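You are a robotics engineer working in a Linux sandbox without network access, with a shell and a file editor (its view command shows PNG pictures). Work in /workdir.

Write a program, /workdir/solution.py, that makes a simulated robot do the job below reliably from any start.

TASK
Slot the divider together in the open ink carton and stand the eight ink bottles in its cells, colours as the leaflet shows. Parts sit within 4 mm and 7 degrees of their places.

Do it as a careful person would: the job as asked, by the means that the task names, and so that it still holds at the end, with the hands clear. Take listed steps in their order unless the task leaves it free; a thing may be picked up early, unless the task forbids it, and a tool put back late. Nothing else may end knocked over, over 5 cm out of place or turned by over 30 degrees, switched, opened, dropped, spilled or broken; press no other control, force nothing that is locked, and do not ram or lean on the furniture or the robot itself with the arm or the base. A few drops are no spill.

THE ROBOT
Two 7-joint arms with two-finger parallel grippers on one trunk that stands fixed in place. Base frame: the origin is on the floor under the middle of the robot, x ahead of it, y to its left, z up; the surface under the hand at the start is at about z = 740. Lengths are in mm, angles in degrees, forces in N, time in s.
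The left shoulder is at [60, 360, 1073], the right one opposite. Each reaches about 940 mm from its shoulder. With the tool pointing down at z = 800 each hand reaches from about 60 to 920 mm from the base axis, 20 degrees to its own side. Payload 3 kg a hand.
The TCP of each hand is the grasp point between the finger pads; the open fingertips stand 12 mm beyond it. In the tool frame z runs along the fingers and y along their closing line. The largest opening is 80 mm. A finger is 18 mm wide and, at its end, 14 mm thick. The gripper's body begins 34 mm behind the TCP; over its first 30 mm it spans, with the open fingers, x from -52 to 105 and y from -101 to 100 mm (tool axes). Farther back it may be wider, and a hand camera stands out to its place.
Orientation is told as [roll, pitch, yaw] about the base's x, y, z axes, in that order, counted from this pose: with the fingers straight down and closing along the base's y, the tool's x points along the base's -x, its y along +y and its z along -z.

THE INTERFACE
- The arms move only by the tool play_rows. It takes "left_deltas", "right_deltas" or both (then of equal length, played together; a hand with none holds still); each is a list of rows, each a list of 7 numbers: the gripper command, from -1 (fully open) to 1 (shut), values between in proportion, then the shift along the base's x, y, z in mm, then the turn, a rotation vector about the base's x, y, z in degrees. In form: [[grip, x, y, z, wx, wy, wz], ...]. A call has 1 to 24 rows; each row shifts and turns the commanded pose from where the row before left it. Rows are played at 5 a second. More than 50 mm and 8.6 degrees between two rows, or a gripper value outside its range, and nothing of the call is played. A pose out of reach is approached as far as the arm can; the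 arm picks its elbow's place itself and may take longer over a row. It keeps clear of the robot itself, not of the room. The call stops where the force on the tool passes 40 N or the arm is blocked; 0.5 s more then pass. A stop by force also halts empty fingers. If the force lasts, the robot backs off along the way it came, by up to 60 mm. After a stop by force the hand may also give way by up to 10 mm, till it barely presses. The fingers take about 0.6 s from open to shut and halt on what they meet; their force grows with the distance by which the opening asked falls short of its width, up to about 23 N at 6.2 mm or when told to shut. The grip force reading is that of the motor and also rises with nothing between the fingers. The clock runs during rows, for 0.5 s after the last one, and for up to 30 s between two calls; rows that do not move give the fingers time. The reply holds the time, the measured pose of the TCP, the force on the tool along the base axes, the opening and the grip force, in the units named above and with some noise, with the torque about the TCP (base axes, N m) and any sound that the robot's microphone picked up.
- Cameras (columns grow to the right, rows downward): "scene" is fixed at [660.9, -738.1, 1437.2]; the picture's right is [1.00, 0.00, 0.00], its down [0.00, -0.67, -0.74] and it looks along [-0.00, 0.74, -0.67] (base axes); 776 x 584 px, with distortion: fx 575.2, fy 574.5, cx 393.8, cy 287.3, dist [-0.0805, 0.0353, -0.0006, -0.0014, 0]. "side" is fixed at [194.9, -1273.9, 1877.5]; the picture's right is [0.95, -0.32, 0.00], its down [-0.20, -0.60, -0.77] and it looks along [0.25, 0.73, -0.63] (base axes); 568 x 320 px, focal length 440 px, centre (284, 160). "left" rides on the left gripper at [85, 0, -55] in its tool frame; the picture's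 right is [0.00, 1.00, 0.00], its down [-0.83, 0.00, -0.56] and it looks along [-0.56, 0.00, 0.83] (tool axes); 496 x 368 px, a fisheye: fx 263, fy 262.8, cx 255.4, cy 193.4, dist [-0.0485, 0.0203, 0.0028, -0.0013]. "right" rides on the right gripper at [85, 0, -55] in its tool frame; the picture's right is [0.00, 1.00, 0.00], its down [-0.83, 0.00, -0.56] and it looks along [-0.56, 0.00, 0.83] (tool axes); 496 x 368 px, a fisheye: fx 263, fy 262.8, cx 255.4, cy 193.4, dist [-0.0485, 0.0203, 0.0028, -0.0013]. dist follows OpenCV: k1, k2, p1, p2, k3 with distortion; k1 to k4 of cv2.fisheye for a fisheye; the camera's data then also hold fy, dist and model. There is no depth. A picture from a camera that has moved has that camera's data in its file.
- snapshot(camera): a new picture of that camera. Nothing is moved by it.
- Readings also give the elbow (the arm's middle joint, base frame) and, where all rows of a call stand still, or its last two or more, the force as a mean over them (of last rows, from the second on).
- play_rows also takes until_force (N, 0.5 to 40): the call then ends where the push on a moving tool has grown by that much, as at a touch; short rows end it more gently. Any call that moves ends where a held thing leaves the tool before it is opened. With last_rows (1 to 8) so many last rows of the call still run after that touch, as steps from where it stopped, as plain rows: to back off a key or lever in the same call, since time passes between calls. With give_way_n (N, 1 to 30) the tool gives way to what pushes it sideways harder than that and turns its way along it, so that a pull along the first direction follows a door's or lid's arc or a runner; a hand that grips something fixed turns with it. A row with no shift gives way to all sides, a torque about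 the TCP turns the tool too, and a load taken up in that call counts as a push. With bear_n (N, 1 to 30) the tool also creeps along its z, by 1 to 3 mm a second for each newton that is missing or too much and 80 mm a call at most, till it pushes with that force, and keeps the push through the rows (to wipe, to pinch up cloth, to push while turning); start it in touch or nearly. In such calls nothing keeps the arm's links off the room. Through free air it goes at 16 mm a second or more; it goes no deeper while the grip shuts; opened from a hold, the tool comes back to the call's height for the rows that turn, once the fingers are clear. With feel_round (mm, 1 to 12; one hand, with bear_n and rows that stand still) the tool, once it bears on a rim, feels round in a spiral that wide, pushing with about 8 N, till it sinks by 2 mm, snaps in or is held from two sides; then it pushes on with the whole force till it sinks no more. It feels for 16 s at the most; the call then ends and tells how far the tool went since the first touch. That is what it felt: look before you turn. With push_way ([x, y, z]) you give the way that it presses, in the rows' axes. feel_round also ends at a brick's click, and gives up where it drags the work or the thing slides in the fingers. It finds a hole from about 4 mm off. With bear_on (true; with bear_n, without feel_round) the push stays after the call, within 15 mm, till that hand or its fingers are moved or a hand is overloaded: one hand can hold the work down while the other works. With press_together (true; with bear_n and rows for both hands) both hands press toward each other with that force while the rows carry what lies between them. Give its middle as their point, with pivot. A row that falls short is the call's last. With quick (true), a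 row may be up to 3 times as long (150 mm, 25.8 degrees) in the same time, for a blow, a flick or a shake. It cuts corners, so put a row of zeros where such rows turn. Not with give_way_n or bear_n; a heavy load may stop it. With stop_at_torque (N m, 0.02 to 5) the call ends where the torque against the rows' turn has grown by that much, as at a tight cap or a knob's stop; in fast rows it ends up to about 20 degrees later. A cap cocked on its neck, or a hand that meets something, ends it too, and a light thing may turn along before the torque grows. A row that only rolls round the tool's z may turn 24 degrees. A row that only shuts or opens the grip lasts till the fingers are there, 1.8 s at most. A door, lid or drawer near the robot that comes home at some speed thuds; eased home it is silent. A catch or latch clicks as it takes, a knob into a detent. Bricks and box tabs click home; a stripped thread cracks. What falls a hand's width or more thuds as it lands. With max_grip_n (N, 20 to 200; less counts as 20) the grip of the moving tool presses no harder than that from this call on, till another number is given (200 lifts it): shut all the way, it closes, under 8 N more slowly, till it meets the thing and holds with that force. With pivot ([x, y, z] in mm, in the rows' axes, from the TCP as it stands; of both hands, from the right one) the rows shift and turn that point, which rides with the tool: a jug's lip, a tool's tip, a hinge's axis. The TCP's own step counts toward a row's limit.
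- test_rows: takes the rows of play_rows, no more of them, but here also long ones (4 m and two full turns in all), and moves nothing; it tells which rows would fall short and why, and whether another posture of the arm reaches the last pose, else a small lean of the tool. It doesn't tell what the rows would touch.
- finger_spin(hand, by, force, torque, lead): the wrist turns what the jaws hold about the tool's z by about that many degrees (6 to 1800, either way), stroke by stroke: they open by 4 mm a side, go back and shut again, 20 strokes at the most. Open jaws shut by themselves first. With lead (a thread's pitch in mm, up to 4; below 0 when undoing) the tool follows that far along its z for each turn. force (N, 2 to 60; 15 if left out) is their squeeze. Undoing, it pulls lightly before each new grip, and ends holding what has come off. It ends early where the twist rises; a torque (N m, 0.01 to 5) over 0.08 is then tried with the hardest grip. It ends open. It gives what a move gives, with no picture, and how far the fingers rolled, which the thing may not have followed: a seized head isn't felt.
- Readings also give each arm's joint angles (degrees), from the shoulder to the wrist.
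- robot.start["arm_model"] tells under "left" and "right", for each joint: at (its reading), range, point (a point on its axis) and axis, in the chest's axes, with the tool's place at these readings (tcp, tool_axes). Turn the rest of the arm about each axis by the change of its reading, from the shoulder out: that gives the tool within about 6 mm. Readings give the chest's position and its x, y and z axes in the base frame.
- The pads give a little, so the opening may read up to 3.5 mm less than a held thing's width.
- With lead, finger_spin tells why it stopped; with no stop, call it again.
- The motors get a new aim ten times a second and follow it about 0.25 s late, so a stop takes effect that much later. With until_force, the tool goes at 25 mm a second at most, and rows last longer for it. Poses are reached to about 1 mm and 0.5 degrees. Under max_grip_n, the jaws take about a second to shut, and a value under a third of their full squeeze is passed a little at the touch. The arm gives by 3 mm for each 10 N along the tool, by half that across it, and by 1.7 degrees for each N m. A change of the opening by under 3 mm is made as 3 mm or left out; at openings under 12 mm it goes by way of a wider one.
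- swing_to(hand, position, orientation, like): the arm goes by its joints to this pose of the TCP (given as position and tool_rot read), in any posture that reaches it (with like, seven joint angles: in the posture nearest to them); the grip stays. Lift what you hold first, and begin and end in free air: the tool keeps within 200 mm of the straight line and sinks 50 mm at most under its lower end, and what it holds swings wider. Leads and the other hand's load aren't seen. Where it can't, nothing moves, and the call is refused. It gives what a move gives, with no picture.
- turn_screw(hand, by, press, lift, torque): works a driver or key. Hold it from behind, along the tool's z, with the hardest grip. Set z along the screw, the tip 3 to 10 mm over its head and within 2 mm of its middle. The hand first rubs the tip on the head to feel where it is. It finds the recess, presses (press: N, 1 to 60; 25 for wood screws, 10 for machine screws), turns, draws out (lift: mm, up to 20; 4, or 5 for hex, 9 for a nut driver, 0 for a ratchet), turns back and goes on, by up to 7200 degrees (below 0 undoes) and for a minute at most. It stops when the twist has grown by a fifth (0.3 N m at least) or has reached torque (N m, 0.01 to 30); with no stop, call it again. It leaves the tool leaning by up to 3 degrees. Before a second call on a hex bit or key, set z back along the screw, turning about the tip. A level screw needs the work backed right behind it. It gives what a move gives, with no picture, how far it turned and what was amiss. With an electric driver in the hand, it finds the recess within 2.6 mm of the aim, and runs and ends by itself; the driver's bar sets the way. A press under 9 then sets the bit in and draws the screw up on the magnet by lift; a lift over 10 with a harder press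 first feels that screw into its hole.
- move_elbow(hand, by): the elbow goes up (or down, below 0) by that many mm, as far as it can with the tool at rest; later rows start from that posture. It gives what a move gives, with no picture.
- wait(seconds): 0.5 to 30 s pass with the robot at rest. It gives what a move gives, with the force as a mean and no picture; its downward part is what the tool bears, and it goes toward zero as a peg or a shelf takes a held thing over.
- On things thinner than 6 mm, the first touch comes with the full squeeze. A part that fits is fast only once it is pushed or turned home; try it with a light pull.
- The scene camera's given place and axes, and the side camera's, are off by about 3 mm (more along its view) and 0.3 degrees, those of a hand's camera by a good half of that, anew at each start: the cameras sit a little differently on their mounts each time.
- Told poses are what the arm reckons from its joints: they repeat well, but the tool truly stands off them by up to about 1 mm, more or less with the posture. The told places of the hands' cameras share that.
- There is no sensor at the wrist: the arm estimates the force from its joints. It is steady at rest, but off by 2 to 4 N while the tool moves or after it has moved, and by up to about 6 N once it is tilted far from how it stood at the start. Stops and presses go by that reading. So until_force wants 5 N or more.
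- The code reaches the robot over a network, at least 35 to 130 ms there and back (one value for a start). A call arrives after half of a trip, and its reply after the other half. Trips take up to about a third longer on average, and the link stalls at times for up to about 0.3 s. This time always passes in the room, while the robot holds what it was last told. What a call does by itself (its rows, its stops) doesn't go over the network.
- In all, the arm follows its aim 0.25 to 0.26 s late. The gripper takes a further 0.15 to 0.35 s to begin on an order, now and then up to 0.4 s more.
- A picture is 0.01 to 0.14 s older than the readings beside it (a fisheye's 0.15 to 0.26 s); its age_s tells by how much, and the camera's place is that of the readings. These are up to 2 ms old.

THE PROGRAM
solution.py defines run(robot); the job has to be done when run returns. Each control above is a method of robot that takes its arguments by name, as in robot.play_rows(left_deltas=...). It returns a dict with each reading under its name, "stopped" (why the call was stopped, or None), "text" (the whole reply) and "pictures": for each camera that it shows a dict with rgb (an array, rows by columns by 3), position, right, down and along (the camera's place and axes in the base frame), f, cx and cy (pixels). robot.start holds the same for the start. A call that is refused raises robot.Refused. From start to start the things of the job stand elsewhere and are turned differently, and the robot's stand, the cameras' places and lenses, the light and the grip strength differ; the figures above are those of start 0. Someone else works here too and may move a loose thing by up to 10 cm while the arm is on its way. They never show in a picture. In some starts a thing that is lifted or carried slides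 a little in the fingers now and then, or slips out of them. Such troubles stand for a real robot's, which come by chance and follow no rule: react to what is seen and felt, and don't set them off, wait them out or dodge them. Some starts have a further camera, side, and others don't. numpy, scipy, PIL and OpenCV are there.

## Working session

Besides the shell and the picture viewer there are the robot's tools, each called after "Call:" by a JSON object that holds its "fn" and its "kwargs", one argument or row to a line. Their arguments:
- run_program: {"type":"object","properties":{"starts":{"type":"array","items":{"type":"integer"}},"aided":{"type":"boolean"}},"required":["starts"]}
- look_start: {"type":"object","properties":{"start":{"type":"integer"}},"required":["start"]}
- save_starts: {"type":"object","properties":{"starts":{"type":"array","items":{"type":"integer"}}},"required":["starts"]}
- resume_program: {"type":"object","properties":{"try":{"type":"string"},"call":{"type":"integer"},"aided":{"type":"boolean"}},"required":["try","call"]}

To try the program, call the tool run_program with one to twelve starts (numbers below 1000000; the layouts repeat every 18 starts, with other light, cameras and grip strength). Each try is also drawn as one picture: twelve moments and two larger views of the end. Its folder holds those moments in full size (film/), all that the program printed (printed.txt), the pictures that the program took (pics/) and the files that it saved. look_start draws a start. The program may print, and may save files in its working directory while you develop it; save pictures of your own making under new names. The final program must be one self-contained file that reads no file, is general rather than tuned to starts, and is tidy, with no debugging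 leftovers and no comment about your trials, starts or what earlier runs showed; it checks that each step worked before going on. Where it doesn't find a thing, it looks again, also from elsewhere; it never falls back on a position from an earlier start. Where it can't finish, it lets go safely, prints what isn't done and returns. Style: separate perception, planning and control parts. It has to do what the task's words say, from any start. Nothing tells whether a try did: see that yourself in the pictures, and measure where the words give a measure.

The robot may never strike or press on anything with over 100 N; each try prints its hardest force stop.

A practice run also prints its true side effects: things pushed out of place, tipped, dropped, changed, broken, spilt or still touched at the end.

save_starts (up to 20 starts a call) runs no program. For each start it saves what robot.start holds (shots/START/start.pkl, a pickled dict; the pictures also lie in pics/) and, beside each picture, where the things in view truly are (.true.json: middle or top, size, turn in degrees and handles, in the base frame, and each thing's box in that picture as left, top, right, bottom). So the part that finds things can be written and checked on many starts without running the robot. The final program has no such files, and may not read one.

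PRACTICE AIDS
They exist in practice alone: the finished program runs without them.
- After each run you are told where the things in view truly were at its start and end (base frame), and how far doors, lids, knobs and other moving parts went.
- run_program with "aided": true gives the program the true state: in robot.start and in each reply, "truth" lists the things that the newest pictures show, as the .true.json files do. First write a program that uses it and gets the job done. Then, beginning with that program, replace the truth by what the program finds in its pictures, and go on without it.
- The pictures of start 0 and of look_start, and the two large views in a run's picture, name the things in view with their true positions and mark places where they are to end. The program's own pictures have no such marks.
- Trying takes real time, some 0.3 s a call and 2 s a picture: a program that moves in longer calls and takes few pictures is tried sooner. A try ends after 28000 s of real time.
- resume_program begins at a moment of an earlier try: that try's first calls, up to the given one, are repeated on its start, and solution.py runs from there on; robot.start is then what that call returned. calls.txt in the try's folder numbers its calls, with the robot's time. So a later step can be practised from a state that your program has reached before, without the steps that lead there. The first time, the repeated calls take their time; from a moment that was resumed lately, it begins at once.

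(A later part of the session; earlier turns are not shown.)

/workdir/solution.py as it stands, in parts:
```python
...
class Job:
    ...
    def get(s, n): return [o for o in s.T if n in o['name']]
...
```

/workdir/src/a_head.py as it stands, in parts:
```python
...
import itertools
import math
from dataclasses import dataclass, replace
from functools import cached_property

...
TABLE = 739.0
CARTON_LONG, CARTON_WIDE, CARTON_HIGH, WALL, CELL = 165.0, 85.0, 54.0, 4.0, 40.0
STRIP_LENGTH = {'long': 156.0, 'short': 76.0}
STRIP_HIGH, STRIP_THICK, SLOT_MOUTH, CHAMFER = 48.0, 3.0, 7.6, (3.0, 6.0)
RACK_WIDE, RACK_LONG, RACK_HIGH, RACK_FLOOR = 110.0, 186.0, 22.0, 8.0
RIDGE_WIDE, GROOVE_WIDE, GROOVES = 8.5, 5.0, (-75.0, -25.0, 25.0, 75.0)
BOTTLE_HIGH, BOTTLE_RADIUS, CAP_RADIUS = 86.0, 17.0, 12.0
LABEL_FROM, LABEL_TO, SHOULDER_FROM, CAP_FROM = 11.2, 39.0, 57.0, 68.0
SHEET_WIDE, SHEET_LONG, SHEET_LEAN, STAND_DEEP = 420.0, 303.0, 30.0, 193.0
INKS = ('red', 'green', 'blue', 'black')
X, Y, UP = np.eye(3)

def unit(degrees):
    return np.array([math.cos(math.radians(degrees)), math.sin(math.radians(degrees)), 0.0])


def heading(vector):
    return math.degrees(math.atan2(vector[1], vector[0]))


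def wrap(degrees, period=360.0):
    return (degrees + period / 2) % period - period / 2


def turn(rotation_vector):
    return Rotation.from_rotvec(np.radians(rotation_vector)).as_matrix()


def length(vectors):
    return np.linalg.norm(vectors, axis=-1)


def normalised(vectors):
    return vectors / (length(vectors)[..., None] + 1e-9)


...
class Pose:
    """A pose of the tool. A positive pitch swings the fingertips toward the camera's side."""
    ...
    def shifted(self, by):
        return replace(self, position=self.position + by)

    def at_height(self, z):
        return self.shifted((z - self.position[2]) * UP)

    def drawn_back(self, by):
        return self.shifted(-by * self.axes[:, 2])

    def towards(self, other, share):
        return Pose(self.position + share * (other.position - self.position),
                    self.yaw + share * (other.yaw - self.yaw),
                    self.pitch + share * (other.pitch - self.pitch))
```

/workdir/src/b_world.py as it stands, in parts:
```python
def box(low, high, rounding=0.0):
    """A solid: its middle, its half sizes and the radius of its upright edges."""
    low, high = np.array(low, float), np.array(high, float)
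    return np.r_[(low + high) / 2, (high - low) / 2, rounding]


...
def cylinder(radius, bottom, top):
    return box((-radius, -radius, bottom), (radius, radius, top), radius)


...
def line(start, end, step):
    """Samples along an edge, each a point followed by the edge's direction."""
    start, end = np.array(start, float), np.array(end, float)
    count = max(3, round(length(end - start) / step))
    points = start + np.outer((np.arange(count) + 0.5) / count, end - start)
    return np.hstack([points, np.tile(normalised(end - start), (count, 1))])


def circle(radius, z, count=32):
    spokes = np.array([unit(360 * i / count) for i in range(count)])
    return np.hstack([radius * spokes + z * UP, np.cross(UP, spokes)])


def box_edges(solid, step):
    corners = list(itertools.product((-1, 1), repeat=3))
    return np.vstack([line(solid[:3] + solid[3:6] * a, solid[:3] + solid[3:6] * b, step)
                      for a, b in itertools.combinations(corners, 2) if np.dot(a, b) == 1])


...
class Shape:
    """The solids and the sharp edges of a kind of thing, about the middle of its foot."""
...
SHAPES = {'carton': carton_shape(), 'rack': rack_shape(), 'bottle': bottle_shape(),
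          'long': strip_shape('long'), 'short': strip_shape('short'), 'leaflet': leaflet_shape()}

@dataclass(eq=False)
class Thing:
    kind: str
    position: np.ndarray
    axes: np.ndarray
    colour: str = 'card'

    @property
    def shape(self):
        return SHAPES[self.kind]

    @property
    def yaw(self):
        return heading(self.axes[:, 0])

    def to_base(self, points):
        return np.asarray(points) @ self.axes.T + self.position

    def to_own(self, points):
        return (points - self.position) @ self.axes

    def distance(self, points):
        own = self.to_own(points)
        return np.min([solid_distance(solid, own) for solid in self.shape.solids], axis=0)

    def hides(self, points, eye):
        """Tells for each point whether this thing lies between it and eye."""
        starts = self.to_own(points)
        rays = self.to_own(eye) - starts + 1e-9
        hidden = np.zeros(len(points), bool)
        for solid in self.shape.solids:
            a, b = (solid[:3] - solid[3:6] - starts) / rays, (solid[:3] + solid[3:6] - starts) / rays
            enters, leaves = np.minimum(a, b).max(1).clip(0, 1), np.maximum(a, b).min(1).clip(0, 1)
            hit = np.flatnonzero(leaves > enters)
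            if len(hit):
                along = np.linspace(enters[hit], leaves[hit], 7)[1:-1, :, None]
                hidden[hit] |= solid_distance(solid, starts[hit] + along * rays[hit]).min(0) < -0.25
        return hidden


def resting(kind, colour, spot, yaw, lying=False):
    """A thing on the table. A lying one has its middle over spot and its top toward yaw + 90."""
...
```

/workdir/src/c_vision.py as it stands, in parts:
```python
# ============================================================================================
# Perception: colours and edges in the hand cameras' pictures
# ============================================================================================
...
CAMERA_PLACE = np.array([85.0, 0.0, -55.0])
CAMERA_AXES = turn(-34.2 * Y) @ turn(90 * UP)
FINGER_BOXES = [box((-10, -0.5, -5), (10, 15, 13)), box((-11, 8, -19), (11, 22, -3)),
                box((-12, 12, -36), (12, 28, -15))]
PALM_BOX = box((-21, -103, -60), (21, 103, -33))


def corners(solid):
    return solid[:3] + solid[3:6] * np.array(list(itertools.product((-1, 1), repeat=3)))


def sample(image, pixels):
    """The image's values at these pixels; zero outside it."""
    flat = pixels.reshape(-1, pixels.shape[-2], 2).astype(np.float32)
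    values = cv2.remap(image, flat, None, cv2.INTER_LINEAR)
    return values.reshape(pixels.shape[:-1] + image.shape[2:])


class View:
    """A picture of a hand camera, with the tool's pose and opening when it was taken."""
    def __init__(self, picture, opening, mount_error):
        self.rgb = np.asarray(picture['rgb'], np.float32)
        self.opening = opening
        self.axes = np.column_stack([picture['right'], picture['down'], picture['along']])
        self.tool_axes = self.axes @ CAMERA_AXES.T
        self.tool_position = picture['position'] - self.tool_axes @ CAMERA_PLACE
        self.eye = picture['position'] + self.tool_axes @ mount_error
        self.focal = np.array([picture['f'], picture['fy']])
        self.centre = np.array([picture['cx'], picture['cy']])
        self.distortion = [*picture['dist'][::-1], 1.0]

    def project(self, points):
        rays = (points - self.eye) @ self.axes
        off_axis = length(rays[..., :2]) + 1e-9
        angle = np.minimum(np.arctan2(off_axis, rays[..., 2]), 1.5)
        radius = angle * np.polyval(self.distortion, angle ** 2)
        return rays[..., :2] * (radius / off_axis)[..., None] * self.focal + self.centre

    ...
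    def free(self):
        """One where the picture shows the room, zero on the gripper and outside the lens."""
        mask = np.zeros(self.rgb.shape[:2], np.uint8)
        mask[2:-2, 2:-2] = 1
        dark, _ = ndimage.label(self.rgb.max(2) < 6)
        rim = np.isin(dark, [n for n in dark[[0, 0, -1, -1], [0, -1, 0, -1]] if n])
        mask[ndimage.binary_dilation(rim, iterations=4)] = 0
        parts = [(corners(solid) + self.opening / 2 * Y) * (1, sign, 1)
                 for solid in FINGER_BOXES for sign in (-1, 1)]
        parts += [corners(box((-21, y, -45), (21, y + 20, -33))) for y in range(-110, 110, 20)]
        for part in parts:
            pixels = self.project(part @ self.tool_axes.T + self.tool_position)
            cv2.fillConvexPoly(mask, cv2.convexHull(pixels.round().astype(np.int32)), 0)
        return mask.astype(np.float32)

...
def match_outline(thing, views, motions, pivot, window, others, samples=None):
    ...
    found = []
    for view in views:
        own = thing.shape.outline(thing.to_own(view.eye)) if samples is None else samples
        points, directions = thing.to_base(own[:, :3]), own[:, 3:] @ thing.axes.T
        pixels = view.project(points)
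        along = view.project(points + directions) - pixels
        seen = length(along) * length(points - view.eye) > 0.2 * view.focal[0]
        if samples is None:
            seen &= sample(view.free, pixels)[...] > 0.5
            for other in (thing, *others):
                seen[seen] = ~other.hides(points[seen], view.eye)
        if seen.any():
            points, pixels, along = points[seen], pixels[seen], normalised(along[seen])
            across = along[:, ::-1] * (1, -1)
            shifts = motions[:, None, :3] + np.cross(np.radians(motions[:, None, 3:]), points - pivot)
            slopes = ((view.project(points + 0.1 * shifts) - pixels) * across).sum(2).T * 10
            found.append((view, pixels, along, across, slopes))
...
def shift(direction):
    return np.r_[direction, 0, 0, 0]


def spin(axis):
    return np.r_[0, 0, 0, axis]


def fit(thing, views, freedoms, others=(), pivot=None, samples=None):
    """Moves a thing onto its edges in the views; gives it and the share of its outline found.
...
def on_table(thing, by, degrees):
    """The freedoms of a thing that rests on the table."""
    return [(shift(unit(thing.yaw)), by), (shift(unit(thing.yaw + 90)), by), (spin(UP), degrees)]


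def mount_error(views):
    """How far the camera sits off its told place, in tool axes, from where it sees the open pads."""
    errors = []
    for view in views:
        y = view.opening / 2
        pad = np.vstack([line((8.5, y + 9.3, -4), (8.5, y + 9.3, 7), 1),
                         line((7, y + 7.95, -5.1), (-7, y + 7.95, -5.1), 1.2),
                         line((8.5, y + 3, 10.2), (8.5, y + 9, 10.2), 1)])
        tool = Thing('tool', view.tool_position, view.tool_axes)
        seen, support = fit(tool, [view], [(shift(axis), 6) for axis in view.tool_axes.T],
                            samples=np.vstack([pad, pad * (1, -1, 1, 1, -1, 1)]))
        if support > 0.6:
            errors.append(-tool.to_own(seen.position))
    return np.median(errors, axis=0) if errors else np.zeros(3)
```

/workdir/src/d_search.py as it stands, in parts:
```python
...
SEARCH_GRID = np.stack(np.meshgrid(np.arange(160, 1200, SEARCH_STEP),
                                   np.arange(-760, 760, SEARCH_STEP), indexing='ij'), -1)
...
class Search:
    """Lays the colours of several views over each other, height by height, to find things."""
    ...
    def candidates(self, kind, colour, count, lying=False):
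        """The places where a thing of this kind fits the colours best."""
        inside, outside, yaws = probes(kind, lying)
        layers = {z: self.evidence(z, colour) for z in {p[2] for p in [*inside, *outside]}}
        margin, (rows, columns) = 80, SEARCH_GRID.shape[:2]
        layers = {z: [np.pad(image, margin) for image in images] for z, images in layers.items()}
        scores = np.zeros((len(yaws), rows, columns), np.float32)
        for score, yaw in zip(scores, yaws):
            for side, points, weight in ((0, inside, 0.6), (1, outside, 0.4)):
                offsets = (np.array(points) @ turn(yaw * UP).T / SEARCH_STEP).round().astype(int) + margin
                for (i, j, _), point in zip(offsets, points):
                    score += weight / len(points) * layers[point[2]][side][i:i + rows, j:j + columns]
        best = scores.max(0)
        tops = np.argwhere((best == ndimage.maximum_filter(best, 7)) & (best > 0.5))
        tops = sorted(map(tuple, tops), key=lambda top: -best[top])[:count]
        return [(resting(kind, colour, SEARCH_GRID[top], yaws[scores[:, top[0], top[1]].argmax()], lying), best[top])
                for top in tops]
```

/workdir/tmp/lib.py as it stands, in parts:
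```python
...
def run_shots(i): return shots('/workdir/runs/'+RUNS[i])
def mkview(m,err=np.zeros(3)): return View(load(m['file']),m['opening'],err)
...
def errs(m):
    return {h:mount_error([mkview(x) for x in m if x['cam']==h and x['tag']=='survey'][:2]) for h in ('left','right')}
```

```bash
cd /workdir; python3 - <<'E'
s=open('src/b_world.py').read()
s=s.replace('''@dataclass(eq=False)
class Thing:
    kind: str
    position: np.ndarray
    axes: np.ndarray
    colour: str = 'card'

    @property
    def shape(self):
        return SHAPES[self.kind]

    @property
    def yaw(self):
        return heading(self.axes[:, 0])

    def to_base(self, points):
        return np.asarray(points) @ self.axes.T + self.position

    def to_own(self, points):
        return (points - self.position) @ self.axes
''','''FINGER = [box((-9, 0, -5), (9, 14, 11)), box((-10, 8, -18), (10, 21, -5)), box((-11, 12, -34), (11, 26, -18))]
HAND = [box((-21, -101, -60), (21, 101, -34)), box((-32, -104, -112), (32, 104, -60)),
        box((-54, -20, -84), (-26, 20, -43)), box((72, -15, -84), (112, 15, -48)),
        box((21, -15, -100), (112, 15, -70)), cylinder(70, -260, -112)]


def fingers(opening):
    return [(solid + np.r_[0, opening / 2, np.zeros(5)]) * (1, sign, 1, 1, 1, 1, 1)
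            for solid in FINGER for sign in (-1, 1)]


@lru_cache
def gripper_shape(opening):
    edges = [box_edges(solid, 5) for solid in fingers(opening)] + [box_edges(solid, 14) for solid in HAND[:-1]]
    return Shape(fingers(opening) + HAND, np.vstack(edges + [circle(70, z, 16) for z in (-112, -185, -260)]))


@dataclass(eq=False)
class Thing:
    kind: str
    position: np.ndarray
    axes: np.ndarray
    colour: str = 'card'
    opening: float = 0.0

    @property
    def shape(self):
        return gripper_shape(round(self.opening)) if self.kind == 'gripper' else SHAPES[self.kind]

    @property
    def name(self):
        return {'bottle': f'{self.colour} bottle', 'long': 'long strip', 'short': 'short strip'}.get(self.kind, self.kind)

    @property
    def yaw(self):
        return heading(self.axes[:, 0])

    @property
    def upright(self):
        return self.axes[2, 2] > 0.9

    @property
    def middle(self):
        return self.to_base((BOTTLE_HIGH if self.kind == 'bottle' else STRIP_HIGH) / 2 * UP)

    @cached_property
    def points(self):
        return self.to_base(self.shape.edges[:, :3])

    @cached_property
    def bounds(self):
        return self.points.min(0), self.points.max(0)

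    def to_base(self, points):
        return np.asarray(points) @ self.axes.T + self.position

    def to_own(self, points):
        return (points - self.position) @ self.axes

    def seen_from(self, frame):
        """This thing in the axes of frame, which is a pose or another thing."""
        return replace(self, position=(self.position - frame.position) @ frame.axes, axes=frame.axes.T @ self.axes)

    def riding_on(self, frame):
        """The reverse of seen_from."""
        return replace(self, position=frame.position + frame.axes @ self.position, axes=frame.axes @ self.axes)

    def gap(self, other, enough=40.0):
        """The distance between two things, told exactly only below enough."""
        gap = enough
        for a, b in ((self, other), (other, self)):
            low, high = a.bounds
            near = b.points[((b.points > low - gap) & (b.points < high + gap)).all(1)]
            if len(near):
                gap = min(gap, a.distance(near).min())
        return gap
''')
s+='''

@dataclass(eq=False)
class Place:
    """A place in the carton. The leaflet's steps are done in the order of their numbers."""
    step: int
    part: Thing
    filled: bool = False

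    def suits(self, thing):
        return (thing.kind, thing.colour) == (self.part.kind, self.part.colour)


def places_for(rows):
    """The places of all parts, from the colours of the carton's back row and front row."""
    places = [Place(1, Thing('long', WALL * UP, np.eye(3)))]
    places += [Place(3 if x else 2, Thing('short', np.array([x, 0, WALL]), turn(90 * UP))) for x in (0, -CELL, CELL)]
    for step, y, row in zip((4, 5), (CELL / 2, -CELL / 2), rows):
        places += [Place(step, Thing('bottle', np.array([(column - 1.5) * CELL, y, WALL]), np.eye(3), colour))
                   for column, colour in enumerate(row)]
    return places


class World:
    def __init__(self):
        self.carton = self.rack = self.leaflet = self.wall = None
        self.places = []
        self.loose = []

    def seat(self, place):
        return place.part.riding_on(self.carton)

    def open_places(self):
        return [place for place in self.places if not place.filled]

    def things(self, but=None):
        seated = [self.seat(place) for place in self.places if place.filled]
        return [thing for thing in (self.carton, self.rack, self.leaflet, *self.loose, *seated)
                if thing and thing is not but]

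    def grooves(self, kind):
        """A strip of this kind in each groove of the rack."""
        return [Thing(kind, np.array([0, y, RACK_FLOOR]), np.eye(3)).riding_on(self.rack) for y in GROOVES]

    def relocate(self, old, new):
        self.loose[self.loose.index(old)] = new
'''
open('src/b_world.py','w').write(s)
s=open('src/a_head.py').read()
s=s.replace("from functools import cached_property","from functools import cached_property, lru_cache")
open('src/a_head.py','w').write(s)

s=open('src/c_vision.py').read()
s=s.replace('''FINGER_BOXES = [box((-10, -0.5, -5), (10, 15, 13)), box((-11, 8, -19), (11, 22, -3)),
                box((-12, 12, -36), (12, 28, -15))]
PALM_BOX = box((-21, -103, -60), (21, 103, -33))
''','')
s=s.replace('''def corners(solid):
    return solid[:3] + solid[3:6] * np.array(list(itertools.product((-1, 1), repeat=3)))


''','')
s=s.replace('''        self.tool_axes = self.axes @ CAMERA_AXES.T
        self.tool_position = picture['position'] - self.tool_axes @ CAMERA_PLACE
        self.eye = picture['position'] + self.tool_axes @ mount_error
''','''        tool_axes = self.axes @ CAMERA_AXES.T
        self.tool = Thing('gripper', picture['position'] - tool_axes @ CAMERA_PLACE, tool_axes, opening=opening)
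        self.eye = picture['position'] + tool_axes @ mount_error
''').replace("        self.opening = opening\n","")
s=s.replace('''        parts = [(corners(solid) + self.opening / 2 * Y) * (1, sign, 1)
                 for solid in FINGER_BOXES for sign in (-1, 1)]
        parts += [corners(box((-21, y, -45), (21, y + 20, -33))) for y in range(-110, 110, 20)]
        for part in parts:
            pixels = self.project(part @ self.tool_axes.T + self.tool_position)
            cv2.fillConvexPoly(mask, cv2.convexHull(pixels.round().astype(np.int32)), 0)
''','''        palm = [box((-21, y, -45), (21, y + 20, -34)) for y in range(-110, 110, 20)]
        for solid in fingers(self.tool.opening + 1) + palm:
            pixels = self.project(self.tool.to_base(solid[:3] + (solid[3:6] + 0.8) * CORNERS))
            cv2.fillConvexPoly(mask, cv2.convexHull(pixels.round().astype(np.int32)), 0)
''')
s=s.replace("seen &= sample(view.free, pixels)[...] > 0.5","seen &= sample(view.free, pixels) > 0.5")
s=s.replace("y = view.opening / 2","y = view.tool.opening / 2").replace('''        tool = Thing('tool', view.tool_position, view.tool_axes)
        seen, support = fit(tool, [view], [(shift(axis), 6) for axis in view.tool_axes.T],''','''        seen, support = fit(view.tool, [view], [(shift(axis), 6) for axis in view.tool.axes.T],''').replace("-tool.to_own(seen.position)","-view.tool.to_own(seen.position)")
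open('src/c_vision.py','w').write(s)
s=open('src/b_world.py').read()
s=s.replace('''def box_edges(solid, step):
    corners = list(itertools.product((-1, 1), repeat=3))
    return np.vstack([line(solid[:3] + solid[3:6] * a, solid[:3] + solid[3:6] * b, step)
                      for a, b in itertools.combinations(corners, 2) if np.dot(a, b) == 1])''','''CORNERS = np.array(list(itertools.product((-1, 1), repeat=3)))


def box_edges(solid, step):
    return np.vstack([line(solid[:3] + solid[3:6] * a, solid[:3] + solid[3:6] * b, step)
                      for a, b in itertools.combinations(CORNERS, 2) if a @ b == 1])''')
open('src/b_world.py','w').write(s)

s=open('src/d_search.py').read()
s=s.replace('''        return [(resting(kind, colour, SEARCH_GRID[top], yaws[scores[:, top[0], top[1]].argmax()], lying), best[top])
                for top in tops]
''','''        return [resting(kind, colour, SEARCH_GRID[i, j], yaws[scores[:, i, j].argmax()], lying) for i, j in tops]

    def matches(self, kind, colour, count, lying=False, others=()):
        """The candidates whose outlines are really there, each with its support, the best first."""
        degrees = 0 if kind == 'bottle' and not lying else 8
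        found = [fit(guess, self.views, on_table(guess, 12 if kind == 'leaflet' else 8, degrees), others)
                 for guess in self.candidates(kind, colour, count, lying)]
        return sorted((pair for pair in found if is_there(*pair, self.views, others)), key=lambda pair: -pair[1])


LEAST_SUPPORT = {'carton': 0.45, 'rack': 0.33, 'leaflet': 0.45, 'bottle': 0.42, 'long': 0.35, 'short': 0.33}


def ink_share(bottle, views, others=()):
    """How much of a bottle's cap and shoulder shows its colour, in the median of the views."""
    points = bottle.to_base(np.outer((58, 72, 78, 84), UP))
    shares = []
    for view in views:
        pixels = view.project(points)
        seen = sample(view.free, pixels) > 0.9
        for other in others:
            seen &= ~other.hides(points, view.eye)
        if seen.any():
            colours = ('black', 'paper') if bottle.colour == 'black' else (bottle.colour,)
            shares.append(sum(sample(view.shares[colour], pixels)[seen].mean() for colour in colours))
    return np.median(shares) if shares else 0.0


def is_there(thing, support, views, others=()):
    return support > LEAST_SUPPORT[thing.kind] and (thing.kind != 'bottle' or ink_share(thing, views, others) > 0.55)


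def track(thing, views, others, by=7.0):
    """The thing where the views show it, close to where it was believed to be, or None."""
    freedoms = on_table(thing, by, 0 if thing.kind == 'bottle' and thing.upright else 4)
    if thing.kind == 'carton':
        thing = replace(thing, position=np.array([*thing.position[:2], TABLE]))
        freedoms.append((shift(UP), 0))
    seen, support = fit(thing, views, freedoms, others, thing.middle)
    return seen if is_there(seen, support, views, others) else None


def track_held(load, view):
    """How a thing now sits in the fingers, in tool axes, or None if the view does not show it."""
    thing = load.riding_on(view.tool)
    closing = view.tool.axes[:, 1]
    freedoms = [(shift(np.cross(closing, thing.axes[:, 2])), 6), (shift(thing.axes[:, 2]), 7), (shift(closing), 0)]
    if thing.kind == 'bottle':
        freedoms.append((spin(closing), 8))
    seen, support = fit(thing, [view], freedoms, pivot=view.tool.position)
    return seen.seen_from(view.tool) if is_there(seen, support, [view]) else None


def find_fixtures(world, search):
    """Finds the carton, the rack and the leaflet; the carton keeps its back row."""
    back = world.carton.yaw if world.carton else -90.0
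    for kind, colour in (('carton', 'card'), ('rack', 'card'), ('leaflet', 'paper')):
        others = [world.carton] if kind == 'rack' else []
        found = [thing for thing, _ in search.matches(kind, colour, 4)
                 if all(thing.gap(other) > -2 for other in others)]
        if not found:
            raise NotSeen(f'the {kind}')
        thing = found[0]
        if kind == 'carton':
            thing = resting(kind, colour, thing.position, back + wrap(thing.yaw - back, 180))
        setattr(world, kind, thing)


PANEL_MIDDLE, PANEL_PITCH = np.array([150.0, 0.0, 67.0]), 22.3


def read_leaflet(leaflet, views):
    """The colours of the back row and the front row in the leaflet's view from above."""
    discs = np.array([[(column - 1.5, 0, row) for column in range(4)] for row in (0.5, -0.5)]) * PANEL_PITCH
    spots = circle(3.5, 0, 6)[:, [0, 2, 1]]
    best, rows = 0.5, None
    for view in views:
        for du, dv in itertools.product(range(-12, 13, 2), repeat=2):
            pixels = view.project(leaflet.to_base(PANEL_MIDDLE + (du, 0, dv) + discs[:, :, None] + spots))
            shares = np.array([sample(view.shares[ink], pixels).mean(2) for ink in INKS])
            if shares.max(0).min() > best and len(set(shares.argmax(0).flat)) > 1:
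                best, rows = shares.max(0).min(), [[INKS[i] for i in row] for row in shares.argmax(0)]
    if rows is None:
        raise NotSeen("the leaflet's view from above")
    return rows


def strips_in_rack(world, views):
    strips = []
    for guesses in zip(world.grooves('long'), world.grooves('short')):
        for guess in guesses:
            strip, support = fit(guess, views, [(shift(guess.axes[:, 0]), 8), (shift(guess.axes[:, 1]), 0)], [world.rack])
            if is_there(strip, support, views):
                strips.append((strip, support))
                break
    return strips


def bottles_in_open_cells(world, views, colour):
    guesses = [replace(world.seat(place), colour=colour) for place in world.open_places() if place.part.kind == 'bottle']
    found = [fit(guess, views, on_table(guess, 2, 0), world.things()) for guess in guesses]
    return [pair for pair in found if is_there(*pair, views, world.things())]


def find_loose_parts(world, search, held):
    """Finds the parts that the open places still need, apart from those in the hands."""
    world.loose = []
    wanted = Counter((place.part.kind, place.part.colour) for place in world.open_places())
    wanted -= Counter((thing.kind, thing.colour) for thing in held)
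    racked = strips_in_rack(world, search.views)

    def take_best(found, key):
        for thing, _ in sorted(found, key=lambda pair: -pair[1]):
            if wanted[key] and thing.kind == key[0] and all(thing.gap(other) > -3 for other in world.things()):
                world.loose.append(thing)
                wanted[key] -= 1

    for key in list(wanted):
        kind, colour = key
        if kind == 'bottle':
            take_best(search.matches(kind, colour, 5) + search.matches(kind, colour, 2, lying=True), key)
        else:
            take_best(racked, key)
    for key in list(+wanted):
        kind, colour = key
        take_best(search.matches(kind, colour, 6, True, world.things()), key)
        if kind == 'bottle':
            take_best(search.matches(kind, colour, 6, False, world.things()), key)
            take_best(bottles_in_open_cells(world, search.views, colour), key)
    return [Thing(kind, np.zeros(3), np.eye(3), colour).name for kind, colour in (+wanted).elements()]


def stray_bottle(world, view):
    """Tells whether a bottle stands near the hand where none is believed to be."""
    search = Search([view])
    known = world.things()
    for colour in INKS:
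        for guess in search.candidates('bottle', colour, 3):
            if length((guess.position - view.tool.position)[:2]) < 150 and all(guess.gap(other) > -3 for other in known):
                if track(guess, [view], known):
                    return True
    return False
''')
open('src/d_search.py','w').write(s)
s=open('src/a_head.py').read()
s=s.replace("import math\n","import math\nfrom collections import Counter\n")
s=s.replace('''def unit(degrees):''','''class Trouble(Exception):
    """Something is not as expected; the job goes on after a new look round."""


class NotSeen(Trouble):
    def __init__(self, what):
        super().__init__(f'cannot see {what}')


def unit(degrees):''')
open('src/a_head.py','w').write(s)
E
cat > src/e_plan.py <<'E'


# ============================================================================================
# Planning: grasps, set-down poses and ways through the air
# ============================================================================================

SIDE = {'left': 1, 'right': -1}
SHOULDER = {hand: np.array([60.0, 360.0 * side, 1073.0]) for hand, side in SIDE.items()}
WRIST_BEHIND_TOOL, WRIST_OFFSET = 207.0, 88.0
LEAST_STRETCH, MOST_STRETCH, MOST_WRIST_TURN = 215.0, 714.0, 160.0
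HOVER = 50.0
OVER_ALL = TABLE + WALL + BOTTLE_HIGH + 14
CAP_GRIP = BOTTLE_HIGH - 7
PITCHES = (0, 10, -10, 20, -20, 28, -28, 35)


def stretch(hand, pose):
    """About how far the wrist has to be from the shoulder."""
    along = pose.axes[:, 2]
    arm = SHOULDER[hand] - pose.drawn_back(WRIST_BEHIND_TOOL).position
    return math.hypot(length(np.cross(arm, along)) - WRIST_OFFSET, arm @ along)


def wrist_turn(hand, pose):
    """How far the last joint is from the middle of its range."""
    return pose.yaw - heading(pose.position - SHOULDER[hand]) + 45 * SIDE[hand]


def unwound(hand, pose):
    """The same pose, with the yaw by which the wrist gets there within its range."""
    return replace(pose, yaw=pose.yaw - wrist_turn(hand, pose) + wrap(wrist_turn(hand, pose)))


def strain(hand, poses):
    """How awkward these poses are for the arm; infinite when one is out of its reach."""
    stretches = [stretch(hand, pose) for pose in poses]
    turned = abs(wrist_turn(hand, poses[0]))
    if max(stretches) > MOST_STRETCH or min(stretches) < LEAST_STRETCH or turned > MOST_WRIST_TURN:
        return math.inf
    return (0.5 * max(0, max(stretches) - 690) + 0.2 * max(0, 260 - min(stretches))
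            + 0.3 * max(0, turned - 130) + 0.02 * abs(wrist_turn(hand, poses[0]) - 45 * SIDE[hand]))


def openings(thing, grasp):
    """The openings with which to come to a thing and to leave it."""
    if thing.kind != 'bottle':
        return 24.0, 12.0
    return (46.0, 33.0) if thing.to_own(grasp.position)[2] > CAP_FROM else (52.0, 46.0)


def grasps(thing):
    """Ways to hold a thing: each a cost and the tool poses that give that hold."""
    if thing.kind == 'bottle' and thing.upright:
        cap = thing.to_base(CAP_GRIP * UP)
        for pitch in PITCHES:
            yield 0.7 * abs(pitch), [Pose(cap, yaw, pitch) for yaw in range(0, 360, 15)]
    elif thing.kind == 'bottle':
        capward = heading(thing.axes[:, 2])
        for pitch in (42, 48, 36):
            yield abs(pitch - 42), [Pose(thing.to_base(CAP_GRIP * UP) + 2 * UP, capward, pitch)]
        for pitch in (0, 15, -15):
            yield abs(pitch), [Pose(thing.to_base(35 * UP) + 3 * UP, capward + half, pitch) for half in (0, 180)]
    elif thing.upright:
        for pitch, (depth, cost), along in itertools.product(PITCHES, ((3, 0), (0, 2), (-3, 6)), (0, 20, -20)):
            top = thing.to_base((STRIP_HIGH - depth) * UP)
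            yield (0.7 * abs(pitch) + cost + 0.4 * abs(along),
                   [Pose(top + along * unit(yaw), yaw, pitch) for yaw in (thing.yaw, thing.yaw + 180)])


def set_down_poses(load, target, lowest_tip=-math.inf):
    """The tool poses that bring a held thing to target, or as near over it as lowest_tip allows."""
    pitch = math.degrees(math.atan2(load.axes[0, 2], -load.axes[2, 2]))
    if not target.upright:
        pitch = wrap(pitch + 90, 180)
    if abs(pitch) > 60:
        return []
    tip = 11 * math.cos(math.radians(pitch)) + 9 * abs(math.sin(math.radians(pitch)))
    poses = []
    for yaw in target.yaw + np.arange(0, 360, 15 if load.kind == 'bottle' else 180):
        pose = Pose(np.zeros(3), yaw, pitch)
        there = load.riding_on(pose)
        if there.axes[:, 2] @ target.axes[:, 2] > 0.99:
            pose = pose.shifted(target.position - there.position)
            poses.append(pose.at_height(max(pose.position[2], lowest_tip + tip)))
    return poses


def carried(pose, load, opening):
    """The gripper and what it holds, at this pose."""
    gripper = Thing('gripper', pose.position, pose.axes, opening=opening)
    return [gripper, load.riding_on(pose)] if load else [gripper]


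def raised(pose, load=None):
    """The pose lifted till the gripper and its load are over all things but the leaflet."""
    lowest = min(thing.bounds[0][2] for thing in carried(pose, load, 80))
    return pose.shifted(max(0.0, OVER_ALL + (0 if load else 25) - lowest) * UP)


@dataclass
class Transfer:
    cost: float
    hand: str
    thing: Thing
    grasp: Pose
    set_down: Pose


class Planner:
    def __init__(self, world):
        self.world = world
        self.refused = []

    def clearance(self, movers, obstacles):
        gap = min(mover.points[:, 2].min() - TABLE + 4 for mover in movers)
        for mover in movers:
            if self.world.wall:
                gap = min(gap, -self.world.wall.to_own(mover.points)[:, 1].max())
            for obstacle in obstacles:
                gap = mover.gap(obstacle, min(gap, 25.0))
        return gap

    def best_pose(self, hand, poses, opening, obstacles, budget=math.inf):
        """The cost and the pose that the hand reaches most easily and with the most room."""
        best = (budget, None)
        options = []
        for pose in poses:
            pose = unwound(hand, pose)
            options.append((strain(hand, [pose, pose.drawn_back(HOVER), pose.shifted(100 * UP)]), pose))
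        for cost, pose in sorted(options, key=lambda option: option[0]):
            if cost >= best[0]:
                break
            if any(hand == other and same_pose(pose, refused) for other, refused in self.refused):
                continue
            room = math.inf
            for near in (pose, pose.shifted(20 * UP), pose.drawn_back(22), pose.drawn_back(HOVER), pose.shifted(100 * UP)):
                room = min(room, self.clearance(carried(near, None, opening), obstacles))
                total = cost + 0.15 * max(0, 15 - room) ** 2
                if room < 1.8 or total >= best[0]:
                    break
            else:
                best = (total, pose)
        return best

    def set_down(self, hand, load, target, but=None, budget=math.inf):
        """The cost and the best tool pose for putting a held thing at target."""
        opening = openings(load, Pose(np.zeros(3), 0))[1]
        poses = set_down_poses(load, target, self.lowest_tip(target))
        return self.best_pose(hand, poses, opening, self.world.things(but), budget)

    def lowest_tip(self, target):
        """A short strip is let go before the fingertips meet the long strip that it crosses."""
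        crosses = target.kind == 'short' and target.gap(self.world.carton) < 5
        return target.bounds[1][2] + 2.5 if crosses else -math.inf

    def transfer(self, thing, target, busy_hand, budget=math.inf):
        """The best way to bring a thing to target with one grasp, or None."""
        best = None
        obstacles = self.world.things(but=thing)
        for hold_cost, poses in sorted(grasps(thing), key=lambda option: option[0]):
            for hand in SIDE:
                cost = hold_cost + 2 * (hand != busy_hand) + 0.03 * max(0, -SIDE[hand] * thing.position[1])
                if cost >= budget or not set_down_poses(thing.seen_from(poses[0]), target):
                    continue
                pick_cost, grasp = self.best_pose(hand, poses, openings(thing, poses[0])[0], obstacles, budget - cost)
                if grasp:
                    cost += pick_cost
                    put_cost, pose = self.set_down(hand, thing.seen_from(grasp), target, thing, budget - cost)
                    if pose:
                        best = Transfer(cost + put_cost, hand, thing, grasp, pose)
                        budget = best.cost
        return best

    def free_spots(self, thing):
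        """Places on the table, or for a strip in the rack, where a thing can be put for now."""
        others = self.world.things(but=thing)
        if thing.kind != 'bottle':
            return [strip for strip in self.world.grooves(thing.kind)
                    if all(strip.gap(other) > 10 for other in others if other is not self.world.rack)]
        spots = [resting('bottle', thing.colour, spot, 0)
                 for spot in itertools.product(range(380, 700, 40), range(-440, 441, 40))]
        spots = [spot for spot in spots if length((spot.position - thing.position)[:2]) > 40
                 and all(spot.gap(other, 60) >= 60 for other in others)]
        return sorted(spots, key=lambda spot: length(spot.position - thing.position)
                      + length(spot.position - self.world.carton.position))

    def routes(self, hand, start, goal, load, opening):
        """Ways from start to goal that go up, across and down and keep clear of all things."""
        first, last = raised(start, load), raised(goal, load)
        obstacles = self.world.things()
        least = min(12.0, *(self.clearance(carried(pose, load, opening), obstacles) - 1 for pose in (first, last)))
        for back, up in sorted(itertools.product((0, 60, 130, 220), (0, 50, 120)), key=sum):
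            way = [first, *(pose.shifted(up * UP - min(back, max(0, pose.position[0] - 350)) * X)
                            for pose in (first, last)), last]
            poses = [pose for a, b in zip(way, way[1:]) for pose in steps(a, b, 25, 10)]
            if all(LEAST_STRETCH - 20 < stretch(hand, pose) < MOST_STRETCH + 5
                   and self.clearance(carried(pose, load, opening), obstacles) > least for pose in poses):
                yield [*way, goal]

    def lookout(self, hand, pose, load):
        """A pose near this one from which the camera sees a held strip against the bare table."""
        pose = raised(pose, load)
        if load.kind == 'bottle':
            return pose
        obstacles = self.world.things()
        for ahead, aside in ((-45, 0), (-85, 0), (-120, 0), (0, 70), (0, -70), (-85, 60), (-85, -60), (0, 125), (0, -125)):
            spot = pose.shifted(ahead * unit(pose.yaw) + aside * unit(pose.yaw + 90))
            eye, strip = spot.position + spot.axes @ CAMERA_PLACE, load.riding_on(spot)
            ends = strip.to_base([(x * STRIP_LENGTH[strip.kind] / 2, 0, z) for x in (-1, 1) for z in (0, STRIP_HIGH)])
            rays = np.array(sorted(ends - eye, key=lambda ray: length(ray[:2]))[:2])
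            behind = np.vstack([eye + rays * (TABLE + 1 - eye[2]) / rays[:, 2:] + 10 * unit(angle) for angle in range(0, 360, 90)])
            if (not any(thing.hides(behind, eye).any() for thing in obstacles) and strain(hand, [spot]) < math.inf
                    and self.clearance(carried(spot, load, 0), obstacles) > 12):
                return spot
        return pose


def same_pose(a, b):
    return length(a.position - b.position) < 8 and abs(a.yaw - b.yaw) + abs(a.pitch - b.pitch) < 5


def steps(start, goal, most_shift, most_turn):
    """Poses that lead from start to goal in even steps no larger than these."""
    count = max(math.ceil(length(goal.position - start.position) / most_shift),
                math.ceil(math.hypot(goal.yaw - start.yaw, goal.pitch - start.pitch) / most_turn))
    return [start.towards(goal, (i + 1) / count) for i in range(count)]
E
cat > src/f_arm.py <<'E'


# ============================================================================================
# Control: one arm with its gripper and its camera
# ============================================================================================

MOST_ROWS = 24


class Arm:
    def __init__(self, robot, hand):
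        self.robot, self.hand = robot, hand
        self.grip = -1.0
        self.load = None
        self.least_opening = 0.0
        self.mount_error = np.zeros(3)
        self.reading_error = np.zeros(3)
        self.pose = None
        self.read(robot.start)

    def read(self, reply):
        angles = reply[f'{self.hand}_tool_rot']
        self.axes = Rotation.from_euler('xyz', angles, degrees=True).as_matrix() @ np.diag([-1.0, 1.0, -1.0])
        self.pose = unwound(self.hand, Pose(reply[f'{self.hand}_position'] - self.reading_error, angles[2], angles[1]))
        self.opening = reply[f'{self.hand}_opening']

    def rows(self, way, most_shift, most_turn):
        poses = [pose for a, b in zip([self.pose, *way], way) for pose in steps(a, b, most_shift, most_turn)]
        positions, axes = [self.pose.position] + [p.position for p in poses], [self.axes] + [p.axes for p in poses]
        return [[self.grip, *(positions[i + 1] - positions[i]).tolist(),
                 *Rotation.from_matrix(axes[i + 1] @ axes[i].T).as_rotvec(degrees=True).tolist()]
                for i in range(len(poses))]

    def play(self, rows, **limits):
        """Plays the rows and tells whether they ended at a touch that limits asked for."""
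        for first in range(0, len(rows), MOST_ROWS):
            reply = self.robot.play_rows(**{f'{self.hand}_deltas': rows[first:first + MOST_ROWS]}, **limits)
            self.read(reply)
            stopped = reply['stopped']
            if self.load and (self.opening < self.least_opening or 'left the tool' in (stopped or '')):
                name, self.load = self.load.name, None
                raise Trouble(f'the {name} slipped out of the {self.hand} hand')
            if stopped and not limits:
                raise Trouble(f'the {self.hand} arm was stopped: {stopped}')
            if stopped:
                return True
        return False

    def can_follow(self, way):
        rows = self.rows(way, 400, 80)
        return not rows or 'fall short' not in self.robot.test_rows(**{f'{self.hand}_deltas': rows[:MOST_ROWS]})['text']

    def move(self, *way, step=40.0):
        self.play(self.rows(way, step, 7.5) + [[self.grip] + [0.0] * 6])
        if length(self.pose.position - way[-1].position) > 4:
            self.play(self.rows(way[-1:], step, 7.5) + [[self.grip] + [0.0] * 6])
            if length(self.pose.position - way[-1].position) > 4:
                raise Trouble(f'the {self.hand} arm fell short')

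    def settle(self, goal):
        for _ in range(4):
            if length((self.pose.position - goal.position)[:2]) < 0.45 and abs(self.pose.yaw - goal.yaw) < 0.4:
                return
            self.move(goal)

    def feel(self, goal, force, step):
        """Goes toward goal and tells whether the tool met something on the way."""
        return self.play(self.rows([goal], step, 3.0), until_force=force)

    def set_opening(self, width):
        self.grip = 1 - width / 40
        self.play([[self.grip] + [0.0] * 6])

    def grasp(self, thing):
        """Shuts the fingers on a thing and checks that they hold something of its width."""
        load = thing.seen_from(self.pose)
        on_cap = thing.to_own(self.pose.position)[2] > CAP_FROM
        width = STRIP_THICK if thing.kind != 'bottle' else 2 * (CAP_RADIUS if on_cap else BOTTLE_RADIUS)
        before = self.opening
        self.set_opening(0)
        if not max(1.0, width - 4) < self.opening < width + 3:
            self.set_opening(before)
            raise Trouble(f'the {self.hand} hand missed the {thing.name}')
        self.load, self.least_opening = centred(load), max(0.8, width - 8)

    def release(self):
        width = openings(self.load, Pose(np.zeros(3), 0))[1]
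        self.load = None
        self.set_opening(width)

    def look(self):
        """Takes a picture; its camera data also tell by how much the arm's readings are off."""
        view = View(self.robot.snapshot(camera=self.hand)['pictures'][self.hand], self.opening, self.mount_error)
        error = self.pose.position - view.tool.position
        self.reading_error = self.reading_error + error
        self.pose = self.pose.shifted(-error)
        return view

    def calibrate(self, views):
        error = mount_error(views)
        self.mount_error = self.mount_error + error
        for view in views:
            view.eye = view.eye + view.tool.axes @ error


def centred(load):
    """The load as the shutting fingers leave it: square between the pads."""
    up = normalised(load.axes[:, 2] * (1, 0, 1))
    across = Y if load.axes[1, 1] > 0 else -Y
    return replace(load, position=load.position * (1, 0, 1), axes=np.column_stack([np.cross(across, up), across, up]))
E
cat > src/g_job.py <<'E'


# ============================================================================================
# The job
# ============================================================================================

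MOST_MOVES, MOST_TROUBLES = 45, 16
NUDGES = ((0, 0), (0, 0), (1.5, 0), (-1.5, 0), (0, 1.5), (0, -1.5))


def stations(hand, second_look):
    """Poses high over the table from which the hand's camera surveys its side."""
    side = SIDE[hand]
    poses = ([(600, 60, 0, 20), (380, 200, 0, 25), (520, 560, 20, 10)] if second_look else
             [(480, 230, 0, 10), (520, 200, 0, -22), (620, 420, -60, 10)])
    return [Pose(np.array([x, y * side, 1080.0]), yaw * side, pitch) for x, y, yaw, pitch in poses]


def rest_pose(hand):
    return Pose(np.array([400.0, 560.0 * SIDE[hand], 1040.0]), 20.0 * SIDE[hand])


class Job:
    def __init__(self, robot):
        self.robot = robot
        self.world = World()
        self.planner = Planner(self.world)
        self.arms = {hand: Arm(robot, hand) for hand in SIDE}
        self.arm = self.arms['right']
        self.unseen = []

    def run(self):
        troubles, surveyed = 0, False
        for _ in range(MOST_MOVES):
            try:
                if not surveyed:
                    self.survey()
                    surveyed = True
                if not self.world.open_places():
                    self.check_carton()
                    break
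                self.advance()
            except Trouble as trouble:
                print(f'{trouble}; looking round again')
                troubles, surveyed = troubles + 1, False
                if troubles >= MOST_TROUBLES:
                    break
                self.robot.wait(seconds=2)
        self.finish()

    # ---- getting about

    def use(self, hand):
        """Makes this hand the working one; the other one waits out of the way."""
        other, = (arm for arm in self.arms.values() if arm.hand != hand)
        self.arm = other
        if not same_pose(other.pose, rest_pose(other.hand)):
            self.travel(rest_pose(other.hand))
        self.arm = self.arms[hand]
        return self.arm

    def travel(self, goal, then=()):
        arm = self.arm
        opening = max(arm.opening, 40 * (1 - arm.grip))
        for way in itertools.islice(self.planner.routes(arm.hand, arm.pose, goal, arm.load, opening), 4):
            if arm.can_follow([*way, *then]):
                if way[0].position[2] > arm.pose.position[2] + 5:
                    arm.move(way[0], step=20)
                return arm.move(*way[1:])
        raise NoWay(arm.hand)

    # ---- looking

    def survey(self):
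        """Looks over the whole table, and once more from elsewhere if something is missing."""
        views = []
        for second_look in (False, True):
            for arm in sorted(self.arms.values(), key=lambda arm: arm is not self.arm):
                self.use(arm.hand)
                if not arm.load:
                    arm.grip = -1.0
                own = []
                for pose in stations(arm.hand, second_look):
                    self.travel(pose)
                    own.append(arm.look())
                if not arm.load and not arm.mount_error.any():
                    arm.calibrate(own)
                views += own
            try:
                self.understand(views)
                if not self.unseen:
                    return
            except NotSeen:
                if second_look:
                    raise

    def understand(self, views):
        world, search = self.world, Search(views)
        find_fixtures(world, search)
        if not world.places:
            world.wall = Thing('wall', world.leaflet.position + STAND_DEEP * unit(world.leaflet.yaw + 90), turn(world.leaflet.yaw * UP))
            world.places = places_for(read_leaflet(world.leaflet, views))
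        self.unseen = find_loose_parts(world, search, [arm.load for arm in self.arms.values() if arm.load])

    def track_carton(self, view):
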